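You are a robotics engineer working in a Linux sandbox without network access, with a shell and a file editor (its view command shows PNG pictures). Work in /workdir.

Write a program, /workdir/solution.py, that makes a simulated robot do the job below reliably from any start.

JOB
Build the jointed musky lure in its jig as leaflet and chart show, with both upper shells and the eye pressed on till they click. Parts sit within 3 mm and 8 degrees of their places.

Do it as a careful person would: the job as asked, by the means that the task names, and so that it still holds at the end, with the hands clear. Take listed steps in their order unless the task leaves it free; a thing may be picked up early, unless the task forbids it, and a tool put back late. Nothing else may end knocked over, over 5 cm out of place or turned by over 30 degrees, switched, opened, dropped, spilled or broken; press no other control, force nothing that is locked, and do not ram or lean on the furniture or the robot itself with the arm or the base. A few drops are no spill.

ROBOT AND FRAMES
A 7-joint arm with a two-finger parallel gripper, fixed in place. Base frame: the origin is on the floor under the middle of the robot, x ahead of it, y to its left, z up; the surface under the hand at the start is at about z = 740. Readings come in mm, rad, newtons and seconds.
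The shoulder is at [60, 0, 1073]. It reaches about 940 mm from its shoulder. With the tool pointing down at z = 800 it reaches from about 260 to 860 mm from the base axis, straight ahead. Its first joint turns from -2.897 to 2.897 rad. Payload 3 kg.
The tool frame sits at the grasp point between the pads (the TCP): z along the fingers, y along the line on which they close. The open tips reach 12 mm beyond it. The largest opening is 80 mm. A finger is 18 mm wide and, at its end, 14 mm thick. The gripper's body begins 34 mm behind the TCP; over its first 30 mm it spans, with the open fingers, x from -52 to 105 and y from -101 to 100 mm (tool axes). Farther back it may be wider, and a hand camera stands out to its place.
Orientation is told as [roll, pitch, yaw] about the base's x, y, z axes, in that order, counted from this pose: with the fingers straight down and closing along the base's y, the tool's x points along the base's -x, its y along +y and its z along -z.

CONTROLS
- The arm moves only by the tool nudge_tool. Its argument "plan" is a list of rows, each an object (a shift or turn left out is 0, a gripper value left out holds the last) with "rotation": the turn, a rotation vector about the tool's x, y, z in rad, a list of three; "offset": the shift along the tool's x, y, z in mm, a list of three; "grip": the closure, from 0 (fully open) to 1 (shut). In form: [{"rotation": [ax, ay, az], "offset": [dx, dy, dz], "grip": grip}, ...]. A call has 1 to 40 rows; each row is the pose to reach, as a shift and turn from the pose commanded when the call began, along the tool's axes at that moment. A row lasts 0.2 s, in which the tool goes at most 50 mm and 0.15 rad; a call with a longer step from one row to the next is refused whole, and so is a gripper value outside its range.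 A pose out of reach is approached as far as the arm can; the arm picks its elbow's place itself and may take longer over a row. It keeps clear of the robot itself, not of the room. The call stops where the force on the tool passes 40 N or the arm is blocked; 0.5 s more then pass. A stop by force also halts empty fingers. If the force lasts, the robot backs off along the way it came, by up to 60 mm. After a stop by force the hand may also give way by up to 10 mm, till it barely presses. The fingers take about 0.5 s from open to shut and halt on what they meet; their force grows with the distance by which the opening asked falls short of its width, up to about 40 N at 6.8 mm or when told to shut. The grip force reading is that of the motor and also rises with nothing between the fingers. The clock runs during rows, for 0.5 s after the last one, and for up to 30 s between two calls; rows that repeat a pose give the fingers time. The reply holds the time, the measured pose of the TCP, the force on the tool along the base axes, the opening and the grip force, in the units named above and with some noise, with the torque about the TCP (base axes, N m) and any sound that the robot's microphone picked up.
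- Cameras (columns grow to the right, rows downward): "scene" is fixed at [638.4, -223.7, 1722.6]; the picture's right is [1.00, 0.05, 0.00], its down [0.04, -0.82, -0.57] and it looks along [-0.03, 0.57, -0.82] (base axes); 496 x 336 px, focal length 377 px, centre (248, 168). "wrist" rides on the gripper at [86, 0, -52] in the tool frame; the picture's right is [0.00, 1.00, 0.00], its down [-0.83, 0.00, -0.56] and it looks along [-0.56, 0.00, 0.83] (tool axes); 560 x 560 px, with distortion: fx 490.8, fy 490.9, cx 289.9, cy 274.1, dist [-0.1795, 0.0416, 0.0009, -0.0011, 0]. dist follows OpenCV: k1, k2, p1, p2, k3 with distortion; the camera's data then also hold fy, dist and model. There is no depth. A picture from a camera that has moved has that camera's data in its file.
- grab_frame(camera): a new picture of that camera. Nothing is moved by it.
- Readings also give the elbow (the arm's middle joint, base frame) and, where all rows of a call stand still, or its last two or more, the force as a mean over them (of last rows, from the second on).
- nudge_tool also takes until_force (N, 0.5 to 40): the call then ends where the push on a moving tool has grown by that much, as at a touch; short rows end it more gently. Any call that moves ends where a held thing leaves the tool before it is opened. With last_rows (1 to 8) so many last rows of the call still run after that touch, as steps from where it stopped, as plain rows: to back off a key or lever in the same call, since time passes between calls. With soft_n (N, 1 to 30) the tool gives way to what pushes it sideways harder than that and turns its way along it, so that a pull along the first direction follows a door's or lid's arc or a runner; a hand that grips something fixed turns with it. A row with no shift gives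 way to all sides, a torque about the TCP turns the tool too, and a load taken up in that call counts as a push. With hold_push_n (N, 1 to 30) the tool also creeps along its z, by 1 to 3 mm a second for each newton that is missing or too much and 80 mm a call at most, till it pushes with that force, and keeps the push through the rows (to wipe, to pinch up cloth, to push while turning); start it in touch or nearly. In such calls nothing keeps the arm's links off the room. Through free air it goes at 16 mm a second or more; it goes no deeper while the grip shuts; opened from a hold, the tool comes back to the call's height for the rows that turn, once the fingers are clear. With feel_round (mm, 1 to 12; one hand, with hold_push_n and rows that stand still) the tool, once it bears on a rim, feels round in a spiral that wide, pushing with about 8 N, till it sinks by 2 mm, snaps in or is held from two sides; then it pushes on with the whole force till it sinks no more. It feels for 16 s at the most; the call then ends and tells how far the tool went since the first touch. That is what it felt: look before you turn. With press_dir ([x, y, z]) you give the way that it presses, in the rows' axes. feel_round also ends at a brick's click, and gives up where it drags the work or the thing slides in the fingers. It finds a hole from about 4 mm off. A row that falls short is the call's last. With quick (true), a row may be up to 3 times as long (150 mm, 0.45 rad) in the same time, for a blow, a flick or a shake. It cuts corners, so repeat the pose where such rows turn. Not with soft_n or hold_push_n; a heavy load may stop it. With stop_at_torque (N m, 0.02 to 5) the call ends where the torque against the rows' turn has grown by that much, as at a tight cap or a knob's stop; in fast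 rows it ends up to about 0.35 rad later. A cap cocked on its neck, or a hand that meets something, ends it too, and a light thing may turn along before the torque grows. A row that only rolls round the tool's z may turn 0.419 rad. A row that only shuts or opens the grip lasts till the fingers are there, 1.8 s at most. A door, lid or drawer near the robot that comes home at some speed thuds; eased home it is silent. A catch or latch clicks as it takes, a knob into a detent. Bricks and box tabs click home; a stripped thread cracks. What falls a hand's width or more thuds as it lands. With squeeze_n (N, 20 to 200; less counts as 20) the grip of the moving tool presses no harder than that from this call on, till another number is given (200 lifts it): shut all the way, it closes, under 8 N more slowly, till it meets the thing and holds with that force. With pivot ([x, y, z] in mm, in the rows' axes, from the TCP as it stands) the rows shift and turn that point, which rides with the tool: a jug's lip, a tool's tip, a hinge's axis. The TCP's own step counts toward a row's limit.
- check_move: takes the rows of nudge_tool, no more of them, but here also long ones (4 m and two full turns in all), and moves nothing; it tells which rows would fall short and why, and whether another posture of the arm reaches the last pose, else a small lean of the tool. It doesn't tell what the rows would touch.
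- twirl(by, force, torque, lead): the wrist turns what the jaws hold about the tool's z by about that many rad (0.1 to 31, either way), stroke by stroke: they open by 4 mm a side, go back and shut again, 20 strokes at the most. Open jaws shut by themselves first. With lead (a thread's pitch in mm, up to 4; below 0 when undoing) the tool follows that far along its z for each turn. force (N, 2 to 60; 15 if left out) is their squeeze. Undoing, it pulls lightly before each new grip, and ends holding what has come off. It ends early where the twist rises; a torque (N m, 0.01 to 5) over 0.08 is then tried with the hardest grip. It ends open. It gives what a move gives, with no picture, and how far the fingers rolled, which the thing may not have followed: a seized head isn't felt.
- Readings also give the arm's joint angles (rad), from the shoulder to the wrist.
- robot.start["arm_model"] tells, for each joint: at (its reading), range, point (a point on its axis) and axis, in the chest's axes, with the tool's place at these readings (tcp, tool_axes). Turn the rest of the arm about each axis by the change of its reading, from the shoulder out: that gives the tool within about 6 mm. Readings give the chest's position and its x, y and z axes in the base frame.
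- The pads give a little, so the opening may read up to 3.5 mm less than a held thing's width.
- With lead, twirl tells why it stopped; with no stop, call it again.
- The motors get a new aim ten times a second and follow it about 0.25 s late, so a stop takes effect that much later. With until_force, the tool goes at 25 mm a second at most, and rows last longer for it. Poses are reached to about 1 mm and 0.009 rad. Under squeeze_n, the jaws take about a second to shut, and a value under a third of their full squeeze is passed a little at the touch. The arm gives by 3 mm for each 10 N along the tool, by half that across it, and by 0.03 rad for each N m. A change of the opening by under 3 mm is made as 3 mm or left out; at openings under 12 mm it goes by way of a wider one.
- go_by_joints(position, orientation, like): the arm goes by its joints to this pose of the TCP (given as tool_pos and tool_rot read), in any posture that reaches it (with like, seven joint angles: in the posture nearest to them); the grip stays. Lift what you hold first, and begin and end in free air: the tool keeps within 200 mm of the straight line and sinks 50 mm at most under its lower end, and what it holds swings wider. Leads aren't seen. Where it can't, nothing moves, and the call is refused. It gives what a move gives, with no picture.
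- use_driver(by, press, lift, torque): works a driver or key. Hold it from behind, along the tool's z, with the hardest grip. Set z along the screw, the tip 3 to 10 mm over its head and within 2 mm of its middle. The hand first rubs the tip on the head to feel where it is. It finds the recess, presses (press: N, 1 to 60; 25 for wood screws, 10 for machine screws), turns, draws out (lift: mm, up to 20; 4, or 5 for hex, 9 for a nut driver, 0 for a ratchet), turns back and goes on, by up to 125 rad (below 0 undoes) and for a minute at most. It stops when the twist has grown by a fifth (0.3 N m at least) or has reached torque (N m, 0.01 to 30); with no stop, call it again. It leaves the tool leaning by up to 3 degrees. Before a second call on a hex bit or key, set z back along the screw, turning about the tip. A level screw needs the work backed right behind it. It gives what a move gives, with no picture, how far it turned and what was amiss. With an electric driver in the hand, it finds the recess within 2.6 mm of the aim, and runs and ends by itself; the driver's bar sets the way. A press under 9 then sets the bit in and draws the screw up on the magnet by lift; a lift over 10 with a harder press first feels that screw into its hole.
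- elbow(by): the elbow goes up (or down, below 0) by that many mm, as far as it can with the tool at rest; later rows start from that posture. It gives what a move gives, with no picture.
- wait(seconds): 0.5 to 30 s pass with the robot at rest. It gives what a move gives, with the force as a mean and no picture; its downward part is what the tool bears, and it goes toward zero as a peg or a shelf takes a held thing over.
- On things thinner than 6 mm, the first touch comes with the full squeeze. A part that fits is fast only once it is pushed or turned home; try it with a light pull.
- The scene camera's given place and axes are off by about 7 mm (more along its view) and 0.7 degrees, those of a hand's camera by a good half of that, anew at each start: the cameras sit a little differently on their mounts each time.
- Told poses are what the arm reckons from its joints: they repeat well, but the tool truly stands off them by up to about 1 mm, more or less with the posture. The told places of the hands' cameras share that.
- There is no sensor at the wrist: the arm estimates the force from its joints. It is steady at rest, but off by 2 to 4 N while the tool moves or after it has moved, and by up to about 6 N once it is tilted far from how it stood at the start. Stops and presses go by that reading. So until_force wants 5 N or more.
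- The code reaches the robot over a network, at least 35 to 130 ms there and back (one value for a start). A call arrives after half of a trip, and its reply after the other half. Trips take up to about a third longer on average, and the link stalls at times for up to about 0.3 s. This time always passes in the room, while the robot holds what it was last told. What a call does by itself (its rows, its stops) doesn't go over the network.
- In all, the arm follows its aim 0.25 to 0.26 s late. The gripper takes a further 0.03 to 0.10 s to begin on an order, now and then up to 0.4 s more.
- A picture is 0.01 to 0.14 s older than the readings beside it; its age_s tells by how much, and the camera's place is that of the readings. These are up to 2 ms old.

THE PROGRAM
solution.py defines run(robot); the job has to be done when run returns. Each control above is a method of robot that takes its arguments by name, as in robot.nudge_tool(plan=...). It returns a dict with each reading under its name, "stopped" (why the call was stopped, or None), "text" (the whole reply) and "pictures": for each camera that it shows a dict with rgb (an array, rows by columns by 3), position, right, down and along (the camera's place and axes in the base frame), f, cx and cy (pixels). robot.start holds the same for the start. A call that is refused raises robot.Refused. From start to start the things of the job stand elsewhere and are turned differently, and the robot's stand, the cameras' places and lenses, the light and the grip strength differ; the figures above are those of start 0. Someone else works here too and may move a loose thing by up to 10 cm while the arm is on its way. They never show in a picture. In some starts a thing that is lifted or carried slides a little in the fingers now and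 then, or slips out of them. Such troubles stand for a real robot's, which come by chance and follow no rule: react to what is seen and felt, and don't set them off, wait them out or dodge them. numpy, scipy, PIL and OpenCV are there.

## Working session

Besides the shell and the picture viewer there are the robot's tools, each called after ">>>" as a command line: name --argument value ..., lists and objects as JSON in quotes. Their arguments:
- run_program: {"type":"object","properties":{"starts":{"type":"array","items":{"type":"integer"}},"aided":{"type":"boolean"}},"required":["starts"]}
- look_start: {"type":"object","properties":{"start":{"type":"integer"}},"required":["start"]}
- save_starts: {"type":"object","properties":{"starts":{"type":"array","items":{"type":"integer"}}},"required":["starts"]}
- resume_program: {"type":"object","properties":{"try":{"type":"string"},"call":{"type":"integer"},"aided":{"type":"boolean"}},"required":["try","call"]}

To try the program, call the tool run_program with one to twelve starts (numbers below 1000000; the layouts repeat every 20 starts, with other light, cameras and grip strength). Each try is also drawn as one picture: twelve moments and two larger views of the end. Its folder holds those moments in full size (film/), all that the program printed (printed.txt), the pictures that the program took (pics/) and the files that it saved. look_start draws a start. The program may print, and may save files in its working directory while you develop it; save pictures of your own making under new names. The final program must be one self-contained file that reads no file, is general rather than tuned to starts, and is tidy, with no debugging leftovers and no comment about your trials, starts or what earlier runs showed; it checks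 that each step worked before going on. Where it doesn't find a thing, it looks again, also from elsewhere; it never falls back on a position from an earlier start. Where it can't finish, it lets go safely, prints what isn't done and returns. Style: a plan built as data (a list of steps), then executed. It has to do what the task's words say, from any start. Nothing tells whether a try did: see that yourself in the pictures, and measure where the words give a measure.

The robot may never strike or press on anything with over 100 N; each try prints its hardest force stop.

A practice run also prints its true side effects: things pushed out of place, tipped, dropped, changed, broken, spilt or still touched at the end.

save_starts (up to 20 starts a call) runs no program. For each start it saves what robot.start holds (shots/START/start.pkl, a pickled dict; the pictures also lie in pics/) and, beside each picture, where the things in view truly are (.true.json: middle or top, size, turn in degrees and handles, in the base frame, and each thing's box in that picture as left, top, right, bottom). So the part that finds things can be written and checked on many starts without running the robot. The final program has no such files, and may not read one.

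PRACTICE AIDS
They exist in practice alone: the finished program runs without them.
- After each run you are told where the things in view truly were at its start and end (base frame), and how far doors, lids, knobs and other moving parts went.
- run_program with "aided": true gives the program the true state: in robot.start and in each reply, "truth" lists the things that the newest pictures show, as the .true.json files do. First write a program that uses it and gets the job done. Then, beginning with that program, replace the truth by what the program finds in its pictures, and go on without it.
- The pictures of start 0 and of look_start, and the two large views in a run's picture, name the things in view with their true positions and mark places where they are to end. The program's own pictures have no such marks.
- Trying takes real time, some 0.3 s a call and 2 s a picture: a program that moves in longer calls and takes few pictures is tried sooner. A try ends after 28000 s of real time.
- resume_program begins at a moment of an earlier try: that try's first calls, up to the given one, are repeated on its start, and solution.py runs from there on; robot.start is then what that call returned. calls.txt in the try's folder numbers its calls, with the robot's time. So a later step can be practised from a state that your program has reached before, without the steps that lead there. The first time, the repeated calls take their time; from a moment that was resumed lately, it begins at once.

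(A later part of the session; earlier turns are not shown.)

```bash
cd /workdir && cat src/0_base.py src/1_shapes.py src/2_fit.py
```

```text
"""Builds the jointed musky lure in its jig.

The hand camera surveys the table and is calibrated on the jig. Every part is
then found by fitting its outline to the pictures, picked, checked in the hand,
set in under force control and checked in its place. Lengths are in mm, angles
in rad; a pose is a 4 x 4 matrix, and a part's origin lies in its underside.
"""
from dataclasses import dataclass, field, replace
from functools import cache, lru_cache
from itertools import combinations
from operator import itemgetter

import cv2
import numpy as np
from scipy.optimize import least_squares
from scipy.spatial import cKDTree
from scipy.spatial.transform import Rotation

TABLE = 740.0
SHOULDER = np.array([60.0, 0.0, 1073.0])
PI = np.pi
ALL_ROUND = np.radians(np.arange(0, 360, 15))
inv = np.linalg.inv
norm = np.linalg.norm


# ---------------------------------------------------------------- poses

def pose(position=(0, 0, 0), turn=(0, 0, 0)):
    T = np.eye(4)
    T[:3, :3] = Rotation.from_rotvec(turn).as_matrix()
    T[:3, 3] = position
    return T


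def level(x=0.0, y=0.0, z=0.0, yaw=0.0):
    return pose((x, y, z), (0, 0, yaw))


def apply(T, points):
    return np.asarray(points, float) @ T[:3, :3].T + T[:3, 3]


def raised(T, height):
    return level(z=height) @ T


def yaw_of(T):
    return np.arctan2(T[1, 0], T[0, 0])


def wrap(angle, around=0.0):
    return (angle - around + PI) % (2 * PI) + around - PI


def apart(A, B):
    """The level distance between two poses."""
    return norm(A[:2, 3] - B[:2, 3])


def joining(A, B):
    """The level pose midway between two, with its x pointing from the first to the second."""
    return level(*(A + B)[:3, 3] / 2, np.arctan2(*(B - A)[1::-1, 3]))


def bearing(point):
    return np.arctan2(point[1] - SHOULDER[1], point[0] - SHOULDER[0])


def polar(azimuth, radius, z):
    return np.array([SHOULDER[0] + radius * np.cos(azimuth), SHOULDER[1] + radius * np.sin(azimuth), z])


# ---------------------------------------------------------------- shapes

@dataclass
class Shape:
    """Convex bodies, whose silhouettes show as edges, and lines that show from above."""
    bodies: list
    lines: list = field(default_factory=list)

    def __add__(self, other):
        return Shape(self.bodies + other.bodies, self.lines + other.lines)

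    def at(self, T):
        return Shape([apply(T, b) for b in self.bodies], [apply(T, l) for l in self.lines])


def circle(radius, z, x=0.0, y=0.0, corners=24):
    a = np.linspace(0, 2 * PI, corners + 1)
    return np.c_[x + radius * np.cos(a), y + radius * np.sin(a), np.full(len(a), z)]


def rectangle(x0, x1, y0, y1, z):
    return np.array([[x0, y0, z], [x1, y0, z], [x1, y1, z], [x0, y1, z], [x0, y0, z]], float)


def box(x0, x1, y0, y1, z0, z1):
    return np.vstack([rectangle(x0, x1, y0, y1, z0), rectangle(x0, x1, y0, y1, z1)])


def turned(profile):
    """A round body from (radius, height) pairs."""
    return np.vstack([circle(r, z) for r, z in profile])


def cylinder(radius, sunk=0.0):
    """A chamfered dowel, 16 high, of which the lowest `sunk` mm are hidden."""
    foot = [(radius, sunk)] if sunk else [(radius - 1.3, 0), (radius, 1.3)]
    top = [(radius, 14.4), (radius - 1.3, 16)]
    return Shape([turned(foot + top)], [circle(*ring) for ring in top])


def wire(x0, x1):
    return Shape([], [np.array([[x0, y, 8.0], [x1, y, 8.0]]) for y in (-0.9, 0.9)])


def hanger(sunk=0.0):
    return cylinder(6, sunk) + HANGER_WIRE


def link(sunk=0.0):
    return cylinder(6, sunk).at(level(-19)) + cylinder(6, sunk).at(level(19)) + wire(-12, 12)


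def shell_rim(outline, z, scale=1.0, inset=0.0):
    x, w = np.array(outline, float)
    x = x * (1 - inset / x[-1])
    side = np.c_[x, w * scale, np.full(len(x), z)]
    return np.vstack([side, side[::-1] * [1, -1, 1], side[:1]])


def shell_body(outline):
    """An upper shell: seam at z = 0, back at z = 18."""
    return np.vstack([shell_rim(outline, *ring) for ring in SHELL_PROFILE])


def lower_shell(outline, pockets):
    body = shell_body(outline) * [1, 1, -1] + [0, 0, SEAM]
    rims = [circle(r, SEAM, x, y) for x, y, r in pockets]
    return Shape([body], [shell_rim(outline, SEAM)] + rims)


def lip():
    """A clear plate, of which mainly the upper edge shows; blade and tang are symmetric about z = 18."""
    blade, tang = [(-24, 28), (-17, 36), (1.7, 36), (8.3, 28)], [(8.3, 26), (22.3, 26), (24, 24.3)]
    bodies = [np.array([[x, y, h] for x in (-2, 2) for y, z in top for h in (z, 36 - z)], float) for top in (blade, tang)]
    chamfers = [np.array([[x, *a], [x, *b]], float) for x in (-2, 2) for a, b in (blade[:2], blade[2:])]
    return Shape(bodies, [rectangle(-2, 2, -17, 1.7, 36), rectangle(-2, 2, 8.3, 22.3, 26)] + chamfers)


def jig():
    peg = turned([(3.9, 0), (3.9, 11.2), (2.4, 14)])
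    pegs = [(152.3, 0), (-152.3, 0)] + [(x, s * y) for x, y in JIG_PEGS for s in (1, -1)]
    board = Shape([box(*JIG_BOARD, -JIG_HEIGHT, 0)], [rectangle(*JIG_BOARD, 0)])
    return board + Shape([peg + [x, y, 0] for x, y in pegs] + [box(-36.7, -33.3, -14.5, 14.5, 0, 11.5)])


SEAM = 18.0
POCKET_DEPTH = 9.0
JIG_HEIGHT = 12.0
JIG_BOARD = (-167.15, 167.15, -65.35, 45.45)
JIG_TABS = Shape([box(s * 167, s * 189, -11, 11, -JIG_HEIGHT, -8) for s in (1, -1)])
JIG_PEGS = [(-128.95, 17.7), (-48.15, 24.95), (-8.55, 28.6), (123.0, 22.5)]
SHELL_PROFILE = [(0, 1, 0), (6, 1, 0), (11, 0.975, 0.2), (15, 0.83, 1.8), (17, 0.64, 2.5), (18, 0.35, 3.5)]
HEAD = [[-90, -70, -50, -30, -10, 10, 30, 50, 65, 76, 84, 88, 90],
        [20.7, 23.6, 25.5, 26.6, 27, 26.4, 24.7, 21.6, 17.9, 13.8, 9.3, 5.1, 1.6]]
TAIL = [[-55, -40, -20, 0, 20, 40, 55], [7.3, 12, 15.7, 18.05, 19.5, 20.2, 20.4]]
HEAD_POCKETS = [(-74, 0, 6.5), (-45, 5, 9), (-14, -7, 10.5), (16, -11, 6.5), (70, 0, 6.5)]
TAIL_POCKETS = [(-36, 0, 6.5), (-11, -5, 6.5), (14, -3, 8), (39, 0, 6.5)]
EYE_SEAT = (52.0, 0.0, 18.2)
HANGER_WIRE = wire(7, 21.5) + Shape([], [circle(r, 8, 26.5) for r in (3.4, 5.0)])
SLOTTED_BLOCK = Shape([box(-24, 24, -24, 24, 0, 14)], [rectangle(-24, -3, -24, 24, 14), rectangle(3, 24, -24, 24, 14)])
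LIP_IN_BLOCK = level(0, 4.8, 5)

SHAPES = {
    'jig': jig(),
    'tabs': JIG_TABS,
    'lower tail shell': lower_shell(TAIL, TAIL_POCKETS),
    'lower head shell': lower_shell(HEAD, HEAD_POCKETS) + Shape([], [rectangle(44, 49, -8, -21, SEAM)[[3, 0, 1, 2]]]),
    'upper tail shell': Shape([shell_body(TAIL)]),
    'upper head shell': Shape([shell_body(HEAD)], [circle(9.5, EYE_SEAT[2], *EYE_SEAT[:2])]),
    'joint link': link(),
    'wire hanger': hanger(),
    'barrel': cylinder(6),
    'rattle chamber': cylinder(8.5),
    'small slug': cylinder(7.5),
    'large slug': cylinder(10),
    'glass eye': Shape([turned([(7, 0), (7.5, 0.6), (7.5, 7.5), (6.6, 9.35), (4.2, 10.55)])], [circle(3.5, 10.55)]),
    'diving lip': lip(),
    'block': Shape([box(-24, 24, -24, 24, 0, 14)], [rectangle(-24, 24, -24, 24, 14)]),
    'block with lip': SLOTTED_BLOCK.at(inv(LIP_IN_BLOCK)) + lip(),
}


# ---------------------------------------------------------------- pictures and outline fitting

EDGE_CHANNELS = np.array([[1.0, 0.0, 0.15], [-1.0, -0.7, 0.25], [0.0, 0.7, 0.1]], np.float32)


def finger_bodies(opening):
    """Both fingers, as convex bodies in the tool frame."""
    y = opening / 2
    pad = box(-9.5, 9.5, y - 0.5, y + 14.5, -6, 12.5)
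    shank = np.vstack([rectangle(-10, 10, y + 6, y + 15, -3), rectangle(-12, 12, y + 6, y + 48, -36)])
    return [body * [1, side, 1] for body in (pad, shank) for side in (1, -1)]


class Rig:
    """The hand camera's pose in the tool frame: as told, and the correction to that."""
    told = np.eye(4)
    correction = np.eye(4)


def told_camera(picture):
    T = pose(picture['position'])
    T[:3, :3] = Rotation.from_matrix(np.array([picture['right'], picture['down'], picture['along']]).T).as_matrix()
    return T


class View:
    """A picture of the hand camera."""

    def __init__(self, picture, rig, opening):
        self.told, self.rig, self.opening = told_camera(picture), rig, opening
        self.focal = np.array([picture['f'], picture.get('fy', picture['f'])])
        self.centre = np.array([picture['cx'], picture['cy']])
        self.dist = np.array(picture.get('dist', np.zeros(5)), float)
        self.image = cv2.GaussianBlur(picture['rgb'].astype(np.float32), (0, 0), 0.8)
        self.light = cv2.GaussianBlur(self.image.mean(2), (0, 0), 8)[..., None] + 25
        self.size = np.array(self.image.shape[1::-1])

    @property
    def camera(self):
        return self.told @ self.rig.correction

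    @property
    def tool(self):
        return self.told @ inv(self.rig.told)

    def pixels(self, points):
        """Projects points that are given in the camera's frame."""
        depth = np.maximum(points[..., 2], 5)
        x, y = points[..., 0] / depth, points[..., 1] / depth
        r = np.minimum(x * x + y * y, 1.5)
        k1, k2, p1, p2 = self.dist[:4]
        gain = 1 + r * (k1 + r * k2)
        return np.stack([x * gain + 2 * p1 * x * y + p2 * (r + 2 * x * x),
                         y * gain + p1 * (r + 2 * y * y) + 2 * p2 * x * y], -1) * self.focal + self.centre

    def project(self, points):
        return self.pixels(apply(inv(self.camera), points))

    def cover(self, bodies=(), margin=3):
        """A mask of the picture without its border, the fingers and the given bodies."""
        mask = np.zeros(self.size[::-1], np.uint8)
        for body in [apply(self.tool, f) for f in finger_bodies(self.opening)] + list(bodies):
            local = apply(inv(self.camera), body)
            if local[:, 2].min() > 5:
                rim = np.vstack(self.along(local, silhouette(local), 25)[:1] + (local,))
                cv2.fillConvexPoly(mask, cv2.convexHull(self.pixels(rim).round().astype(np.int32)), 1)
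        mask[[0, -1]] = mask[:, [0, -1]] = 1
        return 1 - cv2.dilate(mask, np.ones((2 * margin + 1,) * 2, np.uint8))

    def along(self, local, order, gap):
        """Evenly spaced points on a chain of vertices, with the chain's direction."""
        chain = local[order]
        flat = chain[:, :2] / np.maximum(chain[:, 2:], 5) * self.focal
        run = np.r_[0, np.cumsum(norm(np.diff(flat, axis=0), axis=1) + 1e-6)]
        count = int(np.clip(run[-1] / gap, 1, 600))
        at = (np.arange(count) + 0.5) * run[-1] / count
        i = np.searchsorted(run, at) - 1
        step = chain[i + 1] - chain[i]
        return chain[i] + step * ((at - run[i]) / (run[i + 1] - run[i]))[:, None], step

    def outline(self, shape, to_camera, mask, gap):
        """Points and tangents (in the shape's frame) on those edges of a shape that show."""
        chains = []
        for body in shape.bodies:
            local = apply(to_camera, body)
            if local[:, 2].max() > 30:
                chains.append(self.along(local, silhouette(local), gap))
        chains += [self.along(apply(to_camera, line), np.arange(len(line)), gap) for line in shape.lines]
        if not chains:
            return np.zeros((0, 3)), np.zeros((0, 3))
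        points, tangents = (np.vstack(c) for c in zip(*chains))
        seen = (points[:, 2] > 30) & (lookup(mask, self.pixels(points), cv2.INTER_NEAREST) > 0)
        tangents = tangents[seen] / (norm(tangents[seen], axis=1, keepdims=True) + 1e-9)
        return apply(inv(to_camera), points[seen]), tangents @ to_camera[:3, :3]

    def normals(self, points, tangents):
        at = self.pixels(points)
        along = self.pixels(points + 0.1 * tangents) - at
        return at, along[..., ::-1] * [1, -1] / (norm(along, axis=-1, keepdims=True) + 1e-9)

    def contrast(self, at, normal, blur=0.0):
        """How strong an edge crosses the normals at these pixels, whatever the brightness there."""
        dx, dy = (lookup(s, at) for s in slopes(self, blur))
        return norm(dx * normal[..., :1] + dy * normal[..., 1:], axis=-1)


@lru_cache(8)
def slopes(view, blur):
    image = cv2.transform(cv2.GaussianBlur(view.image, (0, 0), blur) if blur else view.image, EDGE_CHANNELS.T)
    return [cv2.Sobel(image, -1, *d, scale=np.hypot(1.2, blur) / 8) / view.light for d in ((1, 0), (0, 1))]


def lookup(image, at, mode=cv2.INTER_LINEAR):
    """Samples an image at an array of pixels; zero outside."""
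    flat = np.clip(at, -9, 9999).reshape(-1, 2).astype(np.float32)
    count = len(flat)
    grid = np.vstack([flat, np.zeros((512 - count % 512, 2), np.float32)]).reshape(-1, 512, 2)
    values = cv2.remap(image, grid, None, mode).reshape((-1,) + image.shape[2:])
    return values[:count].reshape(at.shape[:-1] + image.shape[2:])


def silhouette(local):
    flat = 1000 * local[:, :2] / np.maximum(local[:, 2:], 5)
    order = cv2.convexHull(flat.astype(np.float32), returnPoints=False).ravel()
    return np.r_[order, order[0]]


def clear_edge(contrast):
    """From 0 for grain to 1 for a plain edge."""
    return contrast ** 2 / (contrast ** 2 + EDGE ** 2)


EDGE = 0.02


def best_of(view, shape, poses, mask, blur=0.0):
    """Scores poses of a shape, which lie near the first, by the edges under its outline."""
    to_camera = inv(view.camera) @ np.asarray(poses)
    points, tangents = view.outline(shape, to_camera[0], mask, 4 + 2 * blur)
    if len(points) < 4:
        return np.zeros(len(poses))
    turn = to_camera[:, :3, :3].transpose(0, 2, 1)
    at, normal = view.normals(points @ turn + to_camera[:, None, :3, 3], tangents @ turn)
    return (clear_edge(view.contrast(at, normal, blur)) * lookup(mask, at, cv2.INTER_NEAREST)).mean(1)


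def fit(sights, spread, radii=(4, 2.5, 1.5), gap=3.5):
    """Fits parameters, which start at 0 with the given spread, so that outlines meet edges.

    A sight is a view, its mask, a shape, and a function of parameters and view that
    gives the shape's pose in the camera's frame. Returns the parameters, the share
    of the outlines that lies on edges, and the number of points.
    """
    spread = np.asarray(spread, float)
    x = np.zeros(len(spread))
    for radius in radii:
        reach = np.arange(-radius - 0.5, radius + 0.6, 0.5)
        matches = []
        for view, mask, shape, to_camera in sights:
            T = to_camera(x, view)
            points, tangents = view.outline(shape, T, mask, gap)
            at, normal = view.normals(apply(T, points), tangents @ T[:3, :3].T)
            side = normal[:, None, ::-1] * [1, -1]
            line = at[:, None] + normal[:, None] * reach[:, None]
            profile = sum(view.contrast(line + k * side, normal[:, None]) for k in (-1, 1)) / 2
            before, here, after = profile[:, :-2], profile[:, 1:-1], profile[:, 2:]
            merit = clear_edge(here) * ((here >= before) & (here > after)) * np.exp(-(reach[1:-1] / radius) ** 2)
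            k = np.arange(len(at)), merit.argmax(1)
            shift = reach[1:-1][k[1]] + 0.25 * (before[k] - after[k]) / np.minimum(before[k] - 2 * here[k] + after[k], -1e-9)
            weight = clear_edge(here[k]) * (merit[k] > 0)
            matches.append((view, points, at + normal * np.clip(shift, -radius, radius)[:, None], normal, weight, to_camera))

        def misses(x):
            return [((v.pixels(apply(f(x, v), p)) - q) * n).sum(1) for v, p, q, n, _, f in matches]

        weight = np.concatenate([m[4] for m in matches])
        scale = max(0.5, radius / 3)
        for _ in range(3):
            miss = np.concatenate(misses(x))
            slope = np.array([np.concatenate(misses(x + d)) - miss for d in np.diag(spread / 100)]).T * 100
            w = weight / (scale ** 2 + miss ** 2) / CORRELATED
            x = x - spread * np.linalg.solve(slope.T * w @ slope + np.eye(len(x)), slope.T @ (w * miss) + x / spread)
    zoom = np.concatenate([v.focal[0] / apply(f(x, v), p)[:, 2] for v, p, *_, f in matches])
    miss = np.concatenate(misses(x)) / np.maximum(1, 0.3 * zoom)
    return x, float(np.mean(weight / (1 + miss ** 4))) if len(miss) else 0.0, len(miss)


CORRELATED = 4.0


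def track(views, shape, guess, shift=6.0, turn=0.1, hidden=(), rise=0.01):
    """Finds a level shape near a guessed pose; returns the pose and the fit's quality.

    `shift` is how far it may be off: one number, or one for each of its x and y.
    """
    masks = [v.cover(hidden) for v in views]
    zoom = max(v.focal[0] / norm(v.camera[:3, 3] - guess[:3, 3]) for v in views)
    size = max(norm(p[:, :2], axis=1).max() for p in shape.bodies + shape.lines)
    T, spans = guess, np.r_[np.broadcast_to(shift, 2), turn * size]
    spread = np.insert(np.where(spans > 0, [2, 2, 2 / size], 1e-6), 2, rise)
    while spans.max() * zoom > 3:
        step = max(spans.max() / 4, 2 / zoom)
        xs, ys, turns = (step * steps_within(span / step) for span in spans)
        poses = T @ levels(xs, ys, turns / size)
        scores = sum(best_of(v, shape, poses, m, round(step * zoom / 2.5)) for v, m in zip(views, masks))
        T, spans = poses[np.argmax(scores)], np.minimum(spans, 0.8 * step)

    def moved(x):
        return T @ level(*x)

    radii = np.array([4, 2.5, 1.5]) * max(1, 0.3 * zoom)
    x, quality, count = fit([(v, m, shape, lambda x, v: inv(v.camera) @ moved(x)) for v, m in zip(views, masks)],
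                            spread, radii)
    return moved(x), quality * min(1.0, count / 25)


def steps_within(limit):
    """0, 1, -1, 2, -2 ... up to the limit."""
    return np.array(sorted(range(-int(round(limit)), int(round(limit)) + 1), key=abs), float)


def levels(xs, ys, yaws):
    x, y, yaw = (a.ravel() for a in np.meshgrid(xs, ys, yaws))
    poses = np.tile(np.eye(4), (len(x), 1, 1))
    poses[:, 0, 0] = poses[:, 1, 1] = np.cos(yaw)
    poses[:, 1, 0], poses[:, 0, 1] = np.sin(yaw), -np.sin(yaw)
    poses[:, 0, 3], poses[:, 1, 3] = x, y
    return poses
```

```bash
cd /workdir && cat src/3_find.py src/4_arm.py
```

```text
# ---------------------------------------------------------------- finding things on the table

FAINT = 0.35          # a fit of less quality than this shows nothing


def chroma(image):
    log = np.log(image + 6)
    return np.stack([log[..., 0] - log[..., 1], log[..., 2] - log[..., 1]], -1)


def table_chroma(views):
    """The commonest colour in the pictures, which is the table's."""
    values = np.vstack([chroma(v.image[::4, ::4])[v.cover()[::4, ::4] > 0] for v in views])
    middle = np.median(values, 0)
    for _ in range(5):
        middle = values[norm(values - middle, axis=1) < 0.12].mean(0)
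    return middle


class Chart:
    """The pictures laid flat, at the height of the parts' middles, and sorted by colour."""

    def __init__(self, views, table_colour, cell=1.5):
        self.cell = cell
        corners = np.vstack([self.footprint(v) for v in views])
        self.low = corners.min(0)
        columns, rows = np.ceil((corners.max(0) - self.low) / cell).astype(int)
        self.grid = (np.stack(np.meshgrid(np.arange(columns), np.arange(rows)), -1) * cell + self.low).astype(np.float32)
        total, weight = np.zeros((rows, columns, 3), np.float32), np.zeros((rows, columns), np.float32)
        for view in views:
            (left, top), (right, bottom) = np.sort(self.cells(self.footprint(view)), 0)[[0, -1]].astype(int)
            window = np.s_[top:bottom, left:right]
            local = apply(inv(view.camera), np.dstack([self.grid[window], np.full(weight[window].shape, TABLE + 8)]))
            at = view.pixels(local.astype(np.float32))
            inside = np.minimum(cv2.distanceTransform(view.cover(margin=12), cv2.DIST_L2, 3), 30)
            w = lookup(inside, at) ** 2 * (local[..., 2] > 30) * (300 / norm(local, axis=-1)) ** 10
            total[window] += lookup(view.image, at) * w[..., None]
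            weight[window] += w
        self.seen = weight > 0
        self.inner = cv2.erode(self.seen.astype(np.uint8), disc(4))
        image = cv2.GaussianBlur(total / np.maximum(weight, 1e-30)[..., None], (0, 0), 0.7)
        red, blue = np.moveaxis(chroma(image) - table_colour, -1, 0)
        self.red, self.blue = red, blue
        self.warm = self.seen & ((red > 0.24) | (blue < -0.25))
        self.gray = self.seen & ~self.warm & (red + blue > 0.18)
        self.table = self.seen & ~self.warm & ~self.gray

    @staticmethod
    def footprint(view):
        rays = np.array([[x, y, 1] for x in (-0.72, 0, 0.72) for y in (-0.72, 0.72)]) @ view.camera[:3, :3].T
        eye = view.camera[:3, 3]
        spots = eye[:2] + rays[:, :2] * (eye[2] - TABLE) / np.maximum(-rays[:, 2:], 0.05)
        return np.clip(spots, SHOULDER[:2] - 1100, SHOULDER[:2] + 1100)

    def cells(self, points):
        return (np.asarray(points)[..., :2] - self.low) / self.cell

    def blobs(self, mask, least, most=np.inf, close=0):
        """The connected patches of a mask whose area lies within the limits, as index arrays."""
        mask = mask.astype(np.uint8)
        if close:
            mask = cv2.morphologyEx(mask, cv2.MORPH_CLOSE, np.ones((close, close), np.uint8))
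        count, labels, stats, _ = cv2.connectedComponentsWithStats(mask)
        for i in range(1, count):
            left, top, width, height, area = stats[i]
            if least <= area * self.cell ** 2 <= most:
                rows, columns = np.nonzero(labels[top:top + height, left:left + width] == i)
                yield rows + top, columns + left

    def shows(self, thing):
        """The share of a thing that lies well within the pictures."""
        return lookup(self.inner, self.cells(solid([thing])), cv2.INTER_NEAREST).mean()

    def around(self, blob, free, width=9.0):
        """The share of table in what was seen of a patch's surroundings."""
        pad = int(width / self.cell)
        top, left = max(blob[0].min() - pad, 0), max(blob[1].min() - pad, 0)
        window = np.s_[top:blob[0].max() + pad + 1, left:blob[1].max() + pad + 1]
        return (self.table & free)[window].sum() / max((self.seen & free)[window].sum() - len(blob[0]), 1)

    def shade(self, things, views, margin):
        """The cells behind which these things stand in any of the views."""
        mask = np.zeros(self.seen.shape, np.uint8)
        for thing in things:
            for view in facing(views, thing.pose, 3) or views[:1]:
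                eye = view.camera[:3, 3]
                for body in thing.shape.bodies:
                    ray = apply(thing.pose, body) - eye
                    spots = eye + ray * (TABLE + 8 - eye[2]) / np.minimum(ray[:, 2:], -10)
                    cv2.fillConvexPoly(mask, cv2.convexHull(self.cells(spots).round().astype(np.int32)), 1)
        return cv2.dilate(mask, disc(margin / self.cell)) > 0

    def match(self, outline, free, symmetry, count):
        """The places where a footprint covers coloured cells and has table all round it."""
        cell = 3 * self.cell
        signed = np.where(free, self.warm * 1.0 - self.table, 0).astype(np.float32)
        signed = cv2.resize(signed, None, fx=1 / 3, fy=1 / 3, interpolation=cv2.INTER_AREA)
        half = int(norm(outline[:, :2], axis=1).max() / cell) + 5
        best, best_yaw = np.full(signed.shape, -9.0), np.zeros(signed.shape)
        for yaw in np.linspace(0, symmetry, int(symmetry * half / 2), endpoint=False):
            inside = np.zeros((2 * half + 1,) * 2, np.uint8)
            corners = (apply(level(yaw=yaw), outline)[:, :2] / cell + half) * 16
            cv2.fillConvexPoly(inside, cv2.convexHull(corners.astype(np.int32)), 1, shift=4)
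            rim = cv2.dilate(inside, disc(3)) - cv2.dilate(inside, disc(1))
            inside = cv2.erode(inside, disc(1))
            score = cv2.filter2D(signed, -1, inside / inside.sum() - rim / rim.sum(), borderType=cv2.BORDER_CONSTANT)
            best_yaw[score > best] = yaw
            best = np.maximum(best, score)
        for _ in range(count):
            row, column = np.unravel_index(best.argmax(), best.shape)
            if best[row, column] < 1.3:
                return
            yield level(*self.low + cell * np.array([column, row]) + self.cell, TABLE, best_yaw[row, column])
            cv2.circle(best, (int(column), int(row)), int(45 / cell), -9, -1)


def disc(radius):
    return cv2.getStructuringElement(cv2.MORPH_ELLIPSE, (2 * int(round(radius)) + 1,) * 2)


def facing(views, T, count):
    """Those views, nearest first, that have a place in the picture."""
    shown = [v for v in views if lookup(v.cover(margin=8), v.project([T[:3, 3] + [0, 0, 8]]), cv2.INTER_NEAREST)[0]]
    return sorted(shown, key=lambda v: norm(v.camera[:3, 3] - T[:3, 3]))[:count]


@dataclass(eq=False)
class Thing:
    name: str
    pose: np.ndarray
    quality: float = 1.0

    @property
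    def shape(self):
        return SHAPES[self.name]

    @property
    def part(self):
        return 'diving lip' if self.name == 'block with lip' else self.name

    def bodies(self):
        return [apply(self.pose, b) for b in self.shape.bodies]


def gap(a, b):
    """The level distance between two things; about 0 where they overlap."""
    return max(0, cKDTree(solid([a])[:, :2]).query(solid([b])[:, :2])[0].min() - 0.5)


def best_fit(views, guesses, shift, turn, hidden=()):
    """The best of some (name, pose) guesses, as a Thing."""
    views = facing(views, guesses[0][1], 2) or views
    return max((Thing(name, *track(views, SHAPES[name], T, shift, turn, hidden)) for name, T in guesses),
               key=lambda thing: thing.quality)


def find_jig(chart, views):
    for T in chart.match(rectangle(-168, 168, -56, 56, 0), chart.seen, PI, 1):
        T = T @ level(yaw=PI) if np.cos(yaw_of(T) + PI / 2 - bearing(T[:3, 3])) < 0 else T
        return best_fit(views, [('jig', T @ level(0, 10, JIG_HEIGHT))], 8, 0.05)
    return None


def find_big(chart, views, fixed):
    """The loose shells, and the block with the lip in it."""
    seen, free = [], ~chart.shade(fixed, views, 3)
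    for end, outline in (('head', HEAD), ('tail', TAIL)):
        for T in chart.match(shell_rim(outline, 0), free, 2 * PI, 3):
            middle = chart.cells(apply(T, levels(np.linspace(-35, 35, 15), [-8, 0, 8], [0])[:, :3, 3]))
            red, blue = lookup(chart.red, middle), lookup(chart.blue, middle)
            name = f"{'lower' if np.mean((red > 0.2) & (blue > -0.55)) > 0.5 else 'upper'} {end} shell"
            seen.append(best_fit(views, [(name, T), (name, T @ level(yaw=PI))], 8, 0.12))
        free &= ~chart.shade([t for t in seen if t.quality > 0.65], views, 3)
    for T in chart.match(rectangle(-24, 24, -24, 24, 0), free, PI / 2, 3):
        T = best_fit(views, [('block', T)], 8, 0.3).pose
        guesses = [('block with lip', T @ level(yaw=k * PI / 2) @ LIP_IN_BLOCK) for k in range(4)]
        seen.append(best_fit(views, guesses, 2, 0.03))
    found = []
    for thing in sorted(seen, key=lambda t: -t.quality):
        if thing.quality > 0.5 and chart.shows(thing) > 0.8 and not any(t.name == thing.name or gap(t, thing) < 1 for t in found):
            found.append(thing)
    return found


def find_small(chart, views, big):
    """The standing slugs, rattle, eye and brass barrels."""
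    free = ~chart.shade(big, views, 4)
    hidden = [b for thing in big for b in thing.bodies()]
    gray = cv2.morphologyEx((chart.gray & free).astype(np.uint8), cv2.MORPH_OPEN, disc(2))
    found = []
    for mask in (chart.warm & free, gray):
        for blob in chart.blobs(mask, 50, 1100):
            if chart.around(blob, free) < 0.55:
                continue
            red, blue = np.median(chart.red[blob]), np.median(chart.blue[blob])
            if mask is gray:
                names = ['small slug', 'large slug']
            else:
                names = ['rattle chamber'] if red + blue > 0.35 else ['barrel', 'glass eye']
            T = level(*chart.grid[blob].mean(0), TABLE)
            found.append(best_fit(views, [(name, T) for name in names], 10 if mask is gray else 5, 0, hidden))
    wired = find_wires(views, [t for t in found if t.name == 'barrel' and t.quality > FAINT])
    return wired + [t for t in found if t.name != 'barrel' and t.quality > FAINT and all(gap(t, w) > 1 for w in wired)]


def find_wires(views, barrels):
    """Tells the barrels apart by their wires: the link joins two, and a hanger ends in a ring."""
    def score(shape, poses):
        return np.max([best_of(v, shape, poses, v.cover()) for v in facing(views, poses[0], 2) or views], 0)

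    links = []
    for a, b in combinations(barrels, 2):
        if abs(apart(a.pose, b.pose) - 38) < 3:
            T = joining(a.pose, b.pose)
            links.append((score(wire(-11, 11), T @ levels([0], [0, -0.7, 0.7], [0])).max(), T, a, b))
    found = []
    for merit, T, a, b in sorted(links, key=lambda link: -link[0])[:1]:
        if merit > 0.5:
            found.append(best_fit(views, [('joint link', T)], 1, 0.03))
            barrels = [t for t in barrels if t not in (a, b)]
    for barrel in barrels:
        fans = [barrel.pose @ levels([0], [0], yaw + np.radians(2.5) * steps_within(3)) for yaw in ALL_ROUND]
        T = np.vstack(fans)[np.argmax(np.concatenate([score(HANGER_WIRE, fan) for fan in fans]))]
        found.append(best_fit(views, [('wire hanger', T)], 1, 0.03))
    return found


# ---------------------------------------------------------------- the arm

FINGERS_DOWN = np.diag([-1.0, 1.0, -1.0])
TIP = 12.0                        # how far the fingertips reach beyond the TCP
WRIST_MIDDLE, WRIST_SPAN = 0.72, 2.55   # the hand's yaw, less its bearing, that the last joint allows
STRETCH_LIMIT = 714.0             # from the shoulder to the wrist
GIVE = np.array([0.15, 0.15, 0.3])      # mm for each newton, with the fingers down
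PADS_GIVE = 1.8


class Trouble(Exception):
    """A move or a check went wrong, and the step has to be taken up again."""


def tool_pose(position, yaw, pitch=0.0, roll=0.0):
    """The camera looks along `yaw`; a positive pitch lifts the camera's side of the hand."""
    T = pose(position)
    T[:3, :3] = Rotation.from_euler('xyz', [roll, pitch, yaw]).as_matrix() @ FINGERS_DOWN
    return T


def coordinates(T):
    """Bearing, radius, height, roll, pitch and wrist turn: moves are even in these."""
    roll, pitch, yaw = Rotation.from_matrix(T[:3, :3] @ FINGERS_DOWN).as_euler('xyz')
    azimuth = bearing(T[:3, 3])
    return np.array([azimuth, norm(T[:2, 3] - SHOULDER[:2]), T[2, 3], roll, pitch, wrap(yaw - azimuth, WRIST_MIDDLE)])


def from_coordinates(c):
    return tool_pose(polar(*c[:3]), c[0] + c[5], c[4], c[3])


def stretch(T):
    to_flange = T[:3, 3] - 207 * T[:3, 2] - SHOULDER
    along = to_flange @ T[:3, 2]
    return np.hypot(along, norm(to_flange - along * T[:3, 2]) - 88)


def strain(T):
    """The cost of a tool pose near the arm's limits; infinite beyond them."""
    if stretch(T) > STRETCH_LIMIT or norm(T[:2, 3]) < 290:
        return np.inf
    twist = abs(coordinates(T)[5] - WRIST_MIDDLE)
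    return np.inf if twist > WRIST_SPAN else max(0, stretch(T) - 700) / 10 + 0.2 * twist + max(0, twist - 2.1)


def between(A, B, share):
    turn = Rotation.from_matrix(B[:3, :3] @ A[:3, :3].T).as_rotvec()
    T = pose(turn=share * turn) @ A
    T[:3, 3] = A[:3, 3] + share * (B[:3, 3] - A[:3, 3])
    return T


def angle_between(A, B):
    return Rotation.from_matrix(B[:3, :3] @ A[:3, :3].T).magnitude()


class Arm:
    def __init__(self, robot):
        self.robot, self.rig = robot, Rig()
        self.bias = np.zeros(3)
        self.pairs = []
        self.clicks = 0
        self.take(robot.start)
        self.rig.told = inv(self.tool) @ told_camera(robot.start['pictures']['wrist'])

    def take(self, reply):
        roll, pitch, yaw = reply['tool_rot']
        self.reply, self.opening = reply, reply['gripper_width']
        self.tool = tool_pose(reply['tool_pos'] + self.bias, yaw, pitch, roll)
        self.clicks += any(word in str(reply.get('heard', '')) for word in ('snap', 'click'))

    def snap(self):
        view = View(self.robot.grab_frame(camera='wrist')['pictures']['wrist'], self.rig, self.opening)
        dbg('    snap', (view.tool - self.tool)[:3, 3].round(1))  #dbg
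        self.pairs.append((pose(-self.bias) @ self.tool, view.told))
        self.tool = view.tool
        return view

    def learn_mount(self):
        """Sorts the gap between the tool's readings and the camera's into mount and bias."""
        readings, cameras = (np.array(a) for a in zip(*self.pairs))
        rows = np.concatenate([readings[:, :3, :3], np.tile(np.eye(3), (len(readings), 1, 1))], 2).reshape(-1, 6)
        gaps = (cameras - readings)[:, :3, 3].ravel()
        x = np.linalg.lstsq(np.vstack([rows, 0.2 * np.eye(6)[3:]]), np.r_[gaps, 0, 0, 0], rcond=None)[0]
        self.rig.told = pose(x[:3], Rotation.from_matrix((inv(readings) @ cameras)[:, :3, :3]).mean().as_rotvec())
        self.bias = x[3:]

    def follow(self, poses, opening=None, **options):
        """Runs through the poses, one a row; False if something stopped the tool."""
        for start in range(0, len(poses), 40):
            plan = [{'offset': T[:3, 3].tolist(), 'rotation': Rotation.from_matrix(T[:3, :3]).as_rotvec().tolist()}
                    for T in inv(self.tool) @ np.array(poses[start:start + 40])]
            if opening is not None:
                plan[0]['grip'] = float(np.clip(1 - opening / 80, 0, 1))
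            self.take(self.robot.nudge_tool(plan=plan, **options))
            dbg_move(self, poses[min(start + 39, len(poses) - 1)])  #dbg
            if self.reply['stopped']:
                return False
        return True

    def line(self, *goals, step=15.0, **options):
        """Straight moves from goal to goal, at `step` mm a row."""
        poses = []
        for A, B in zip((self.tool,) + goals, goals):
            count = int(np.ceil(max(norm((B - A)[:3, 3]) / step, angle_between(A, B) / 0.08, 1)))
            poses += [between(A, B, (i + 1) / count) for i in range(count)]
        return self.follow(poses, **options)

    def route(self, way, step, opening=None):
        """Goes through a list of coordinates at an even pace, starting and ending gently."""
        way = np.array(way)
        change = np.diff(way, axis=0)
        length = norm(np.c_[change[:, 0] * np.maximum(way[1:, 1], way[:-1, 1]), change[:, 1:3]], axis=1)
        turn = norm(np.c_[change[:, 3:5], change[:, 0] + change[:, 5]], axis=1)
        run = np.r_[0, np.cumsum(np.maximum(length / step, turn / min(0.13, step / 220)) + 1e-6)]
        pace = np.r_[0.3, 0.7, np.ones(max(0, int(np.ceil(run[-1] - 1.85)))), 0.6, 0.25, 0, 0]
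        at = np.cumsum(pace) / pace.sum() * run[-1]
        return self.follow([from_coordinates(c) for c in np.array([np.interp(at, run, a) for a in way.T]).T], opening)

    def lift_elbow(self):
        """Brings the elbow back up when it has wandered to the side."""
        elbow = np.array(self.reply['elbow'])
        if abs(np.sin(bearing(elbow) - bearing(self.tool[:3, 3]))) * norm((elbow - SHOULDER)[:2]) > 130:
            self.take(self.robot.elbow(by=250))
            dbg('elbow', elbow, self.reply['elbow'], self.reply['joint angles'])  #dbg

    def relax(self):
        """Gives way to the force on the tool, so that nothing springs when the fingers open."""
        force = np.array(self.reply['ft_force'])
        if norm(force) > 5:
            self.line(pose(force * GIVE) @ self.tool, step=1.5)

    def open(self, opening):
        self.follow([self.tool], opening)
```

```bash
cd /workdir && cat src/5_room.py
```

```text
# ---------------------------------------------------------------- room for the hand, and grasps

def surface(shape, spacing=2.5):
    """Points on the top of each body of a shape, its edge included."""
    points = []
    for body in shape.bodies:
        hull = cv2.convexHull(body[:, :2].astype(np.float32))
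        low, high = body[:, :2].min(0), body[:, :2].max(0)
        grid = np.stack(np.meshgrid(*(np.arange(a, b, 2 * spacing) for a, b in zip(low, high))), -1).reshape(-1, 2)
        inner = [p for p in grid if cv2.pointPolygonTest(hull, tuple(p), False) > 0]
        flat = np.vstack([dotted(np.vstack([hull[:, 0], hull[:1, 0]]), spacing)] + inner)
        points.append(np.c_[flat, np.full(len(flat), body[:, 2].max())])
    return np.vstack(points)


def dotted(line, spacing):
    run = np.r_[0, np.cumsum(norm(np.diff(line, axis=0), axis=1))]
    at = np.linspace(0, run[-1], int(run[-1] / spacing) + 2)
    return np.array([np.interp(at, run, a) for a in line.T]).T


SURFACES = {name: surface(shape) for name, shape in SHAPES.items()}
WIRES = {'wire hanger': np.vstack([dotted(l, 2) for l in HANGER_WIRE.lines]) + [0, 0, 1],
         'joint link': np.vstack([dotted(l, 2) for l in wire(-12, 12).lines]) + [0, 0, 1]}
NO_POINTS = np.zeros((0, 3))


def solid(things):
    return np.vstack([NO_POINTS] + [apply(t.pose, np.vstack([SURFACES[t.name], WIRES.get(t.name, NO_POINTS)]))
                                    for t in things])


def find_walls(chart, views, things):
    """Points on what stands behind the parts: leaflet and chart, which lean back, and the cans."""
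    far = norm(chart.grid - SHOULDER[:2], axis=-1) > 600
    standing = (chart.seen & ~chart.table & far & ~chart.shade(things, views, 8)).astype(np.uint8)
    standing = cv2.morphologyEx(cv2.morphologyEx(standing, cv2.MORPH_CLOSE, disc(2)), cv2.MORPH_OPEN, disc(16))
    depth = cv2.distanceTransform(standing, cv2.DIST_L2, 5)[::4, ::4] * chart.cell
    points = [NO_POINTS]
    for height in range(10, 260, 30):
        face = chart.grid[::4, ::4][(depth > 0.3 * height) & (depth < 0.3 * height + 8)]
        points.append(np.c_[face, np.full(len(face), TABLE + height)])
    return np.vstack(points)


def clearance(T, opening, points):
    """The room beside the fingers and the hand's body, among the points that they don't pass over."""
    points = points[points[:, 2] > T[2, 3] + TIP * T[2, 2] - 9 * abs(T[2, 0]) - 0.3]
    x, y, z = apply(inv(T), points).T
    fingers = np.maximum(abs(x) - 9, abs(y) - opening / 2 - 14 - np.clip(-4 - z, 0, 32))
    body = np.minimum(np.maximum(abs(x) - 52, abs(y) - 101), np.maximum(abs(x - 55) - 55, abs(y) - 55))
    return min(fingers[z < TIP + 0.3].min(initial=99), body[z < -30].min(initial=99))


HAND_CORNERS = np.array([[-52, 0, -34], [110, 0, -34], [0, 101, -34], [0, -101, -34]], float)


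@dataclass
class Grasp:
    tool: np.ndarray      # the tool's pose in the part's frame
    width: float
    opening: float
    cost: float = 0.0
    direct: bool = True   # whether the part can go straight to its place in this grasp


def make_grasp(name, spot, tip, yaw, pitch):
    """The middle of the fingertips' edge at `tip` above a spot of the part; None if they don't fit."""
    T = tool_pose((*spot, tip), yaw, pitch) @ pose((0, 0, -TIP))
    top = SURFACES[name]
    x, y, z = apply(inv(T), np.vstack([top, top * [1, 1, 0] + [0, 0, tip]])).T
    pinched = y[(abs(x) < 9) & (z < TIP + 4)]
    width = np.ptp(pinched)
    if width > 70:
        return None
    T = T @ pose((0, (pinched.min() + pinched.max()) / 2, 0))
    opening = min(80.0, width + (22 if width > 30 else 16))
    wires = WIRES.get(name, NO_POINTS)
    wires = wires[abs(apply(inv(T), wires)[:, 1]) > width / 2 - 2.5]
    if clearance(T, opening, wires + [0, 0, 1.2]) < 1:
        return None
    over_ring = clearance(T, opening, wires[wires[:, 0] > 21] + [0, 0, 4]) < 0
    return Grasp(T, width, opening, 6 * abs(pitch) + 3 * over_ring)


def tilted_tip(tip, pitch):
    """The height for the middle of the fingertips' edge that leaves its low corner at `tip`."""
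    return tip + 9 * abs(np.sin(pitch))


ALONG, ACROSS = [0.0, PI], [PI / 2, -PI / 2]
ROUND_PARTS = ('rattle chamber', 'small slug', 'large slug', 'glass eye')

# Where a part is taken to be set in: the spot, the fingertips' height and the hand's yaws on it.
HOLDS = {
    'lower tail shell': ((8, 0), 4.0, ALONG),
    'lower head shell': ((-12, 0), 4.0, ALONG),
    'upper tail shell': ((8, 0), 2.5, ALONG),
    'upper head shell': ((-10, 0), 2.5, ALONG),
    'joint link': ((0, 0), 10.2, ACROSS),
    'wire hanger': ((0, 0), 11.4, np.radians([s * a for a in (8, 25, 42, 53, 65, 90, 115, 127, 138, 155, 172) for s in (1, -1)])),
    'rattle chamber': ((0, 0), 10.0, ALL_ROUND),
    'small slug': ((0, 0), 10.0, ALL_ROUND),
    'large slug': ((0, 0), 10.0, ALL_ROUND),
    'glass eye': ((0, 0), 3.0, ALL_ROUND),
    'diving lip': ((0, -7), 24.0, ACROSS),
}


@cache
def direct_grasps(name):
    spot, tip, yaws = HOLDS[name]
    grasps = []
    pitches = np.radians([0, 5, -5, 10, -10] + ([15, -15, 22, -22, 30] if name == 'diving lip' else []))
    for yaw in yaws:
        for pitch in pitches:
            grasp = make_grasp(name, spot, tilted_tip(tip - 0.5 * bool(pitch), pitch), yaw, pitch)
            if grasp:
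                # The camera has to see the hanger's ring and the lip's blade.
                away = {'wire hanger': 2 * max(0, np.cos(yaw) - 0.3), 'diving lip': 2 * (yaw < 0)}
                grasp.cost += away.get(name, 0)
                grasps += [grasp, narrowed(grasp)]
    return grasps


@cache
def fetching_grasps(name):
    """Grasps that only serve to bring a part to where it can be taken well."""
    grasps = []
    if 'shell' in name:
        spots = [(x, 0) for x in (np.arange(-60, 70, 15) if 'head' in name else np.arange(-42, 43, 12))]
    else:
        spots = [(-19, 0), (19, 0)] if name == 'joint link' else [(0, 0)]
    for spot in spots:
        for yaw in ALL_ROUND:
            askew = np.arcsin(abs(np.sin(yaw))) if 'shell' in name else 0
            for pitch in np.radians([0, 10, -10, 15, -15, 20, 25, 30, 35, 40]) if askew < 1.1 else []:
                tips = [tilted_tip(2.0, pitch)] + ([11.2 + abs(pitch)] if 'shell' not in name and name != 'glass eye' else [])
                for tip in tips:
                    grasp = make_grasp(name, spot, tip, yaw, pitch)
                    if grasp:
                        grasp.cost += 6 * askew + abs(spot[0]) / 25 + (tip > 10)
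                        grasp.direct = False
                        grasps += [grasp, narrowed(grasp)]
    return grasps if name != 'diving lip' else []


def narrowed(grasp):
    return replace(grasp, opening=grasp.width + 7, cost=grasp.cost + 1.5)


def cost_of(T, opening, points):
    """How badly a tool pose suits the arm and fits among the points; infinite if it doesn't."""
    cost = strain(T)
    if cost == np.inf or apply(T, HAND_CORNERS)[:, 2].min() < TABLE + 6:
        return np.inf
    room = clearance(T, opening, points)
    return np.inf if room < 1 else cost + max(0, 8 - room) ** 2 / 10


def near(points, T, radius=190):
    return points[norm(points[:, :2] - T[:2, 3], axis=1) < radius]
```

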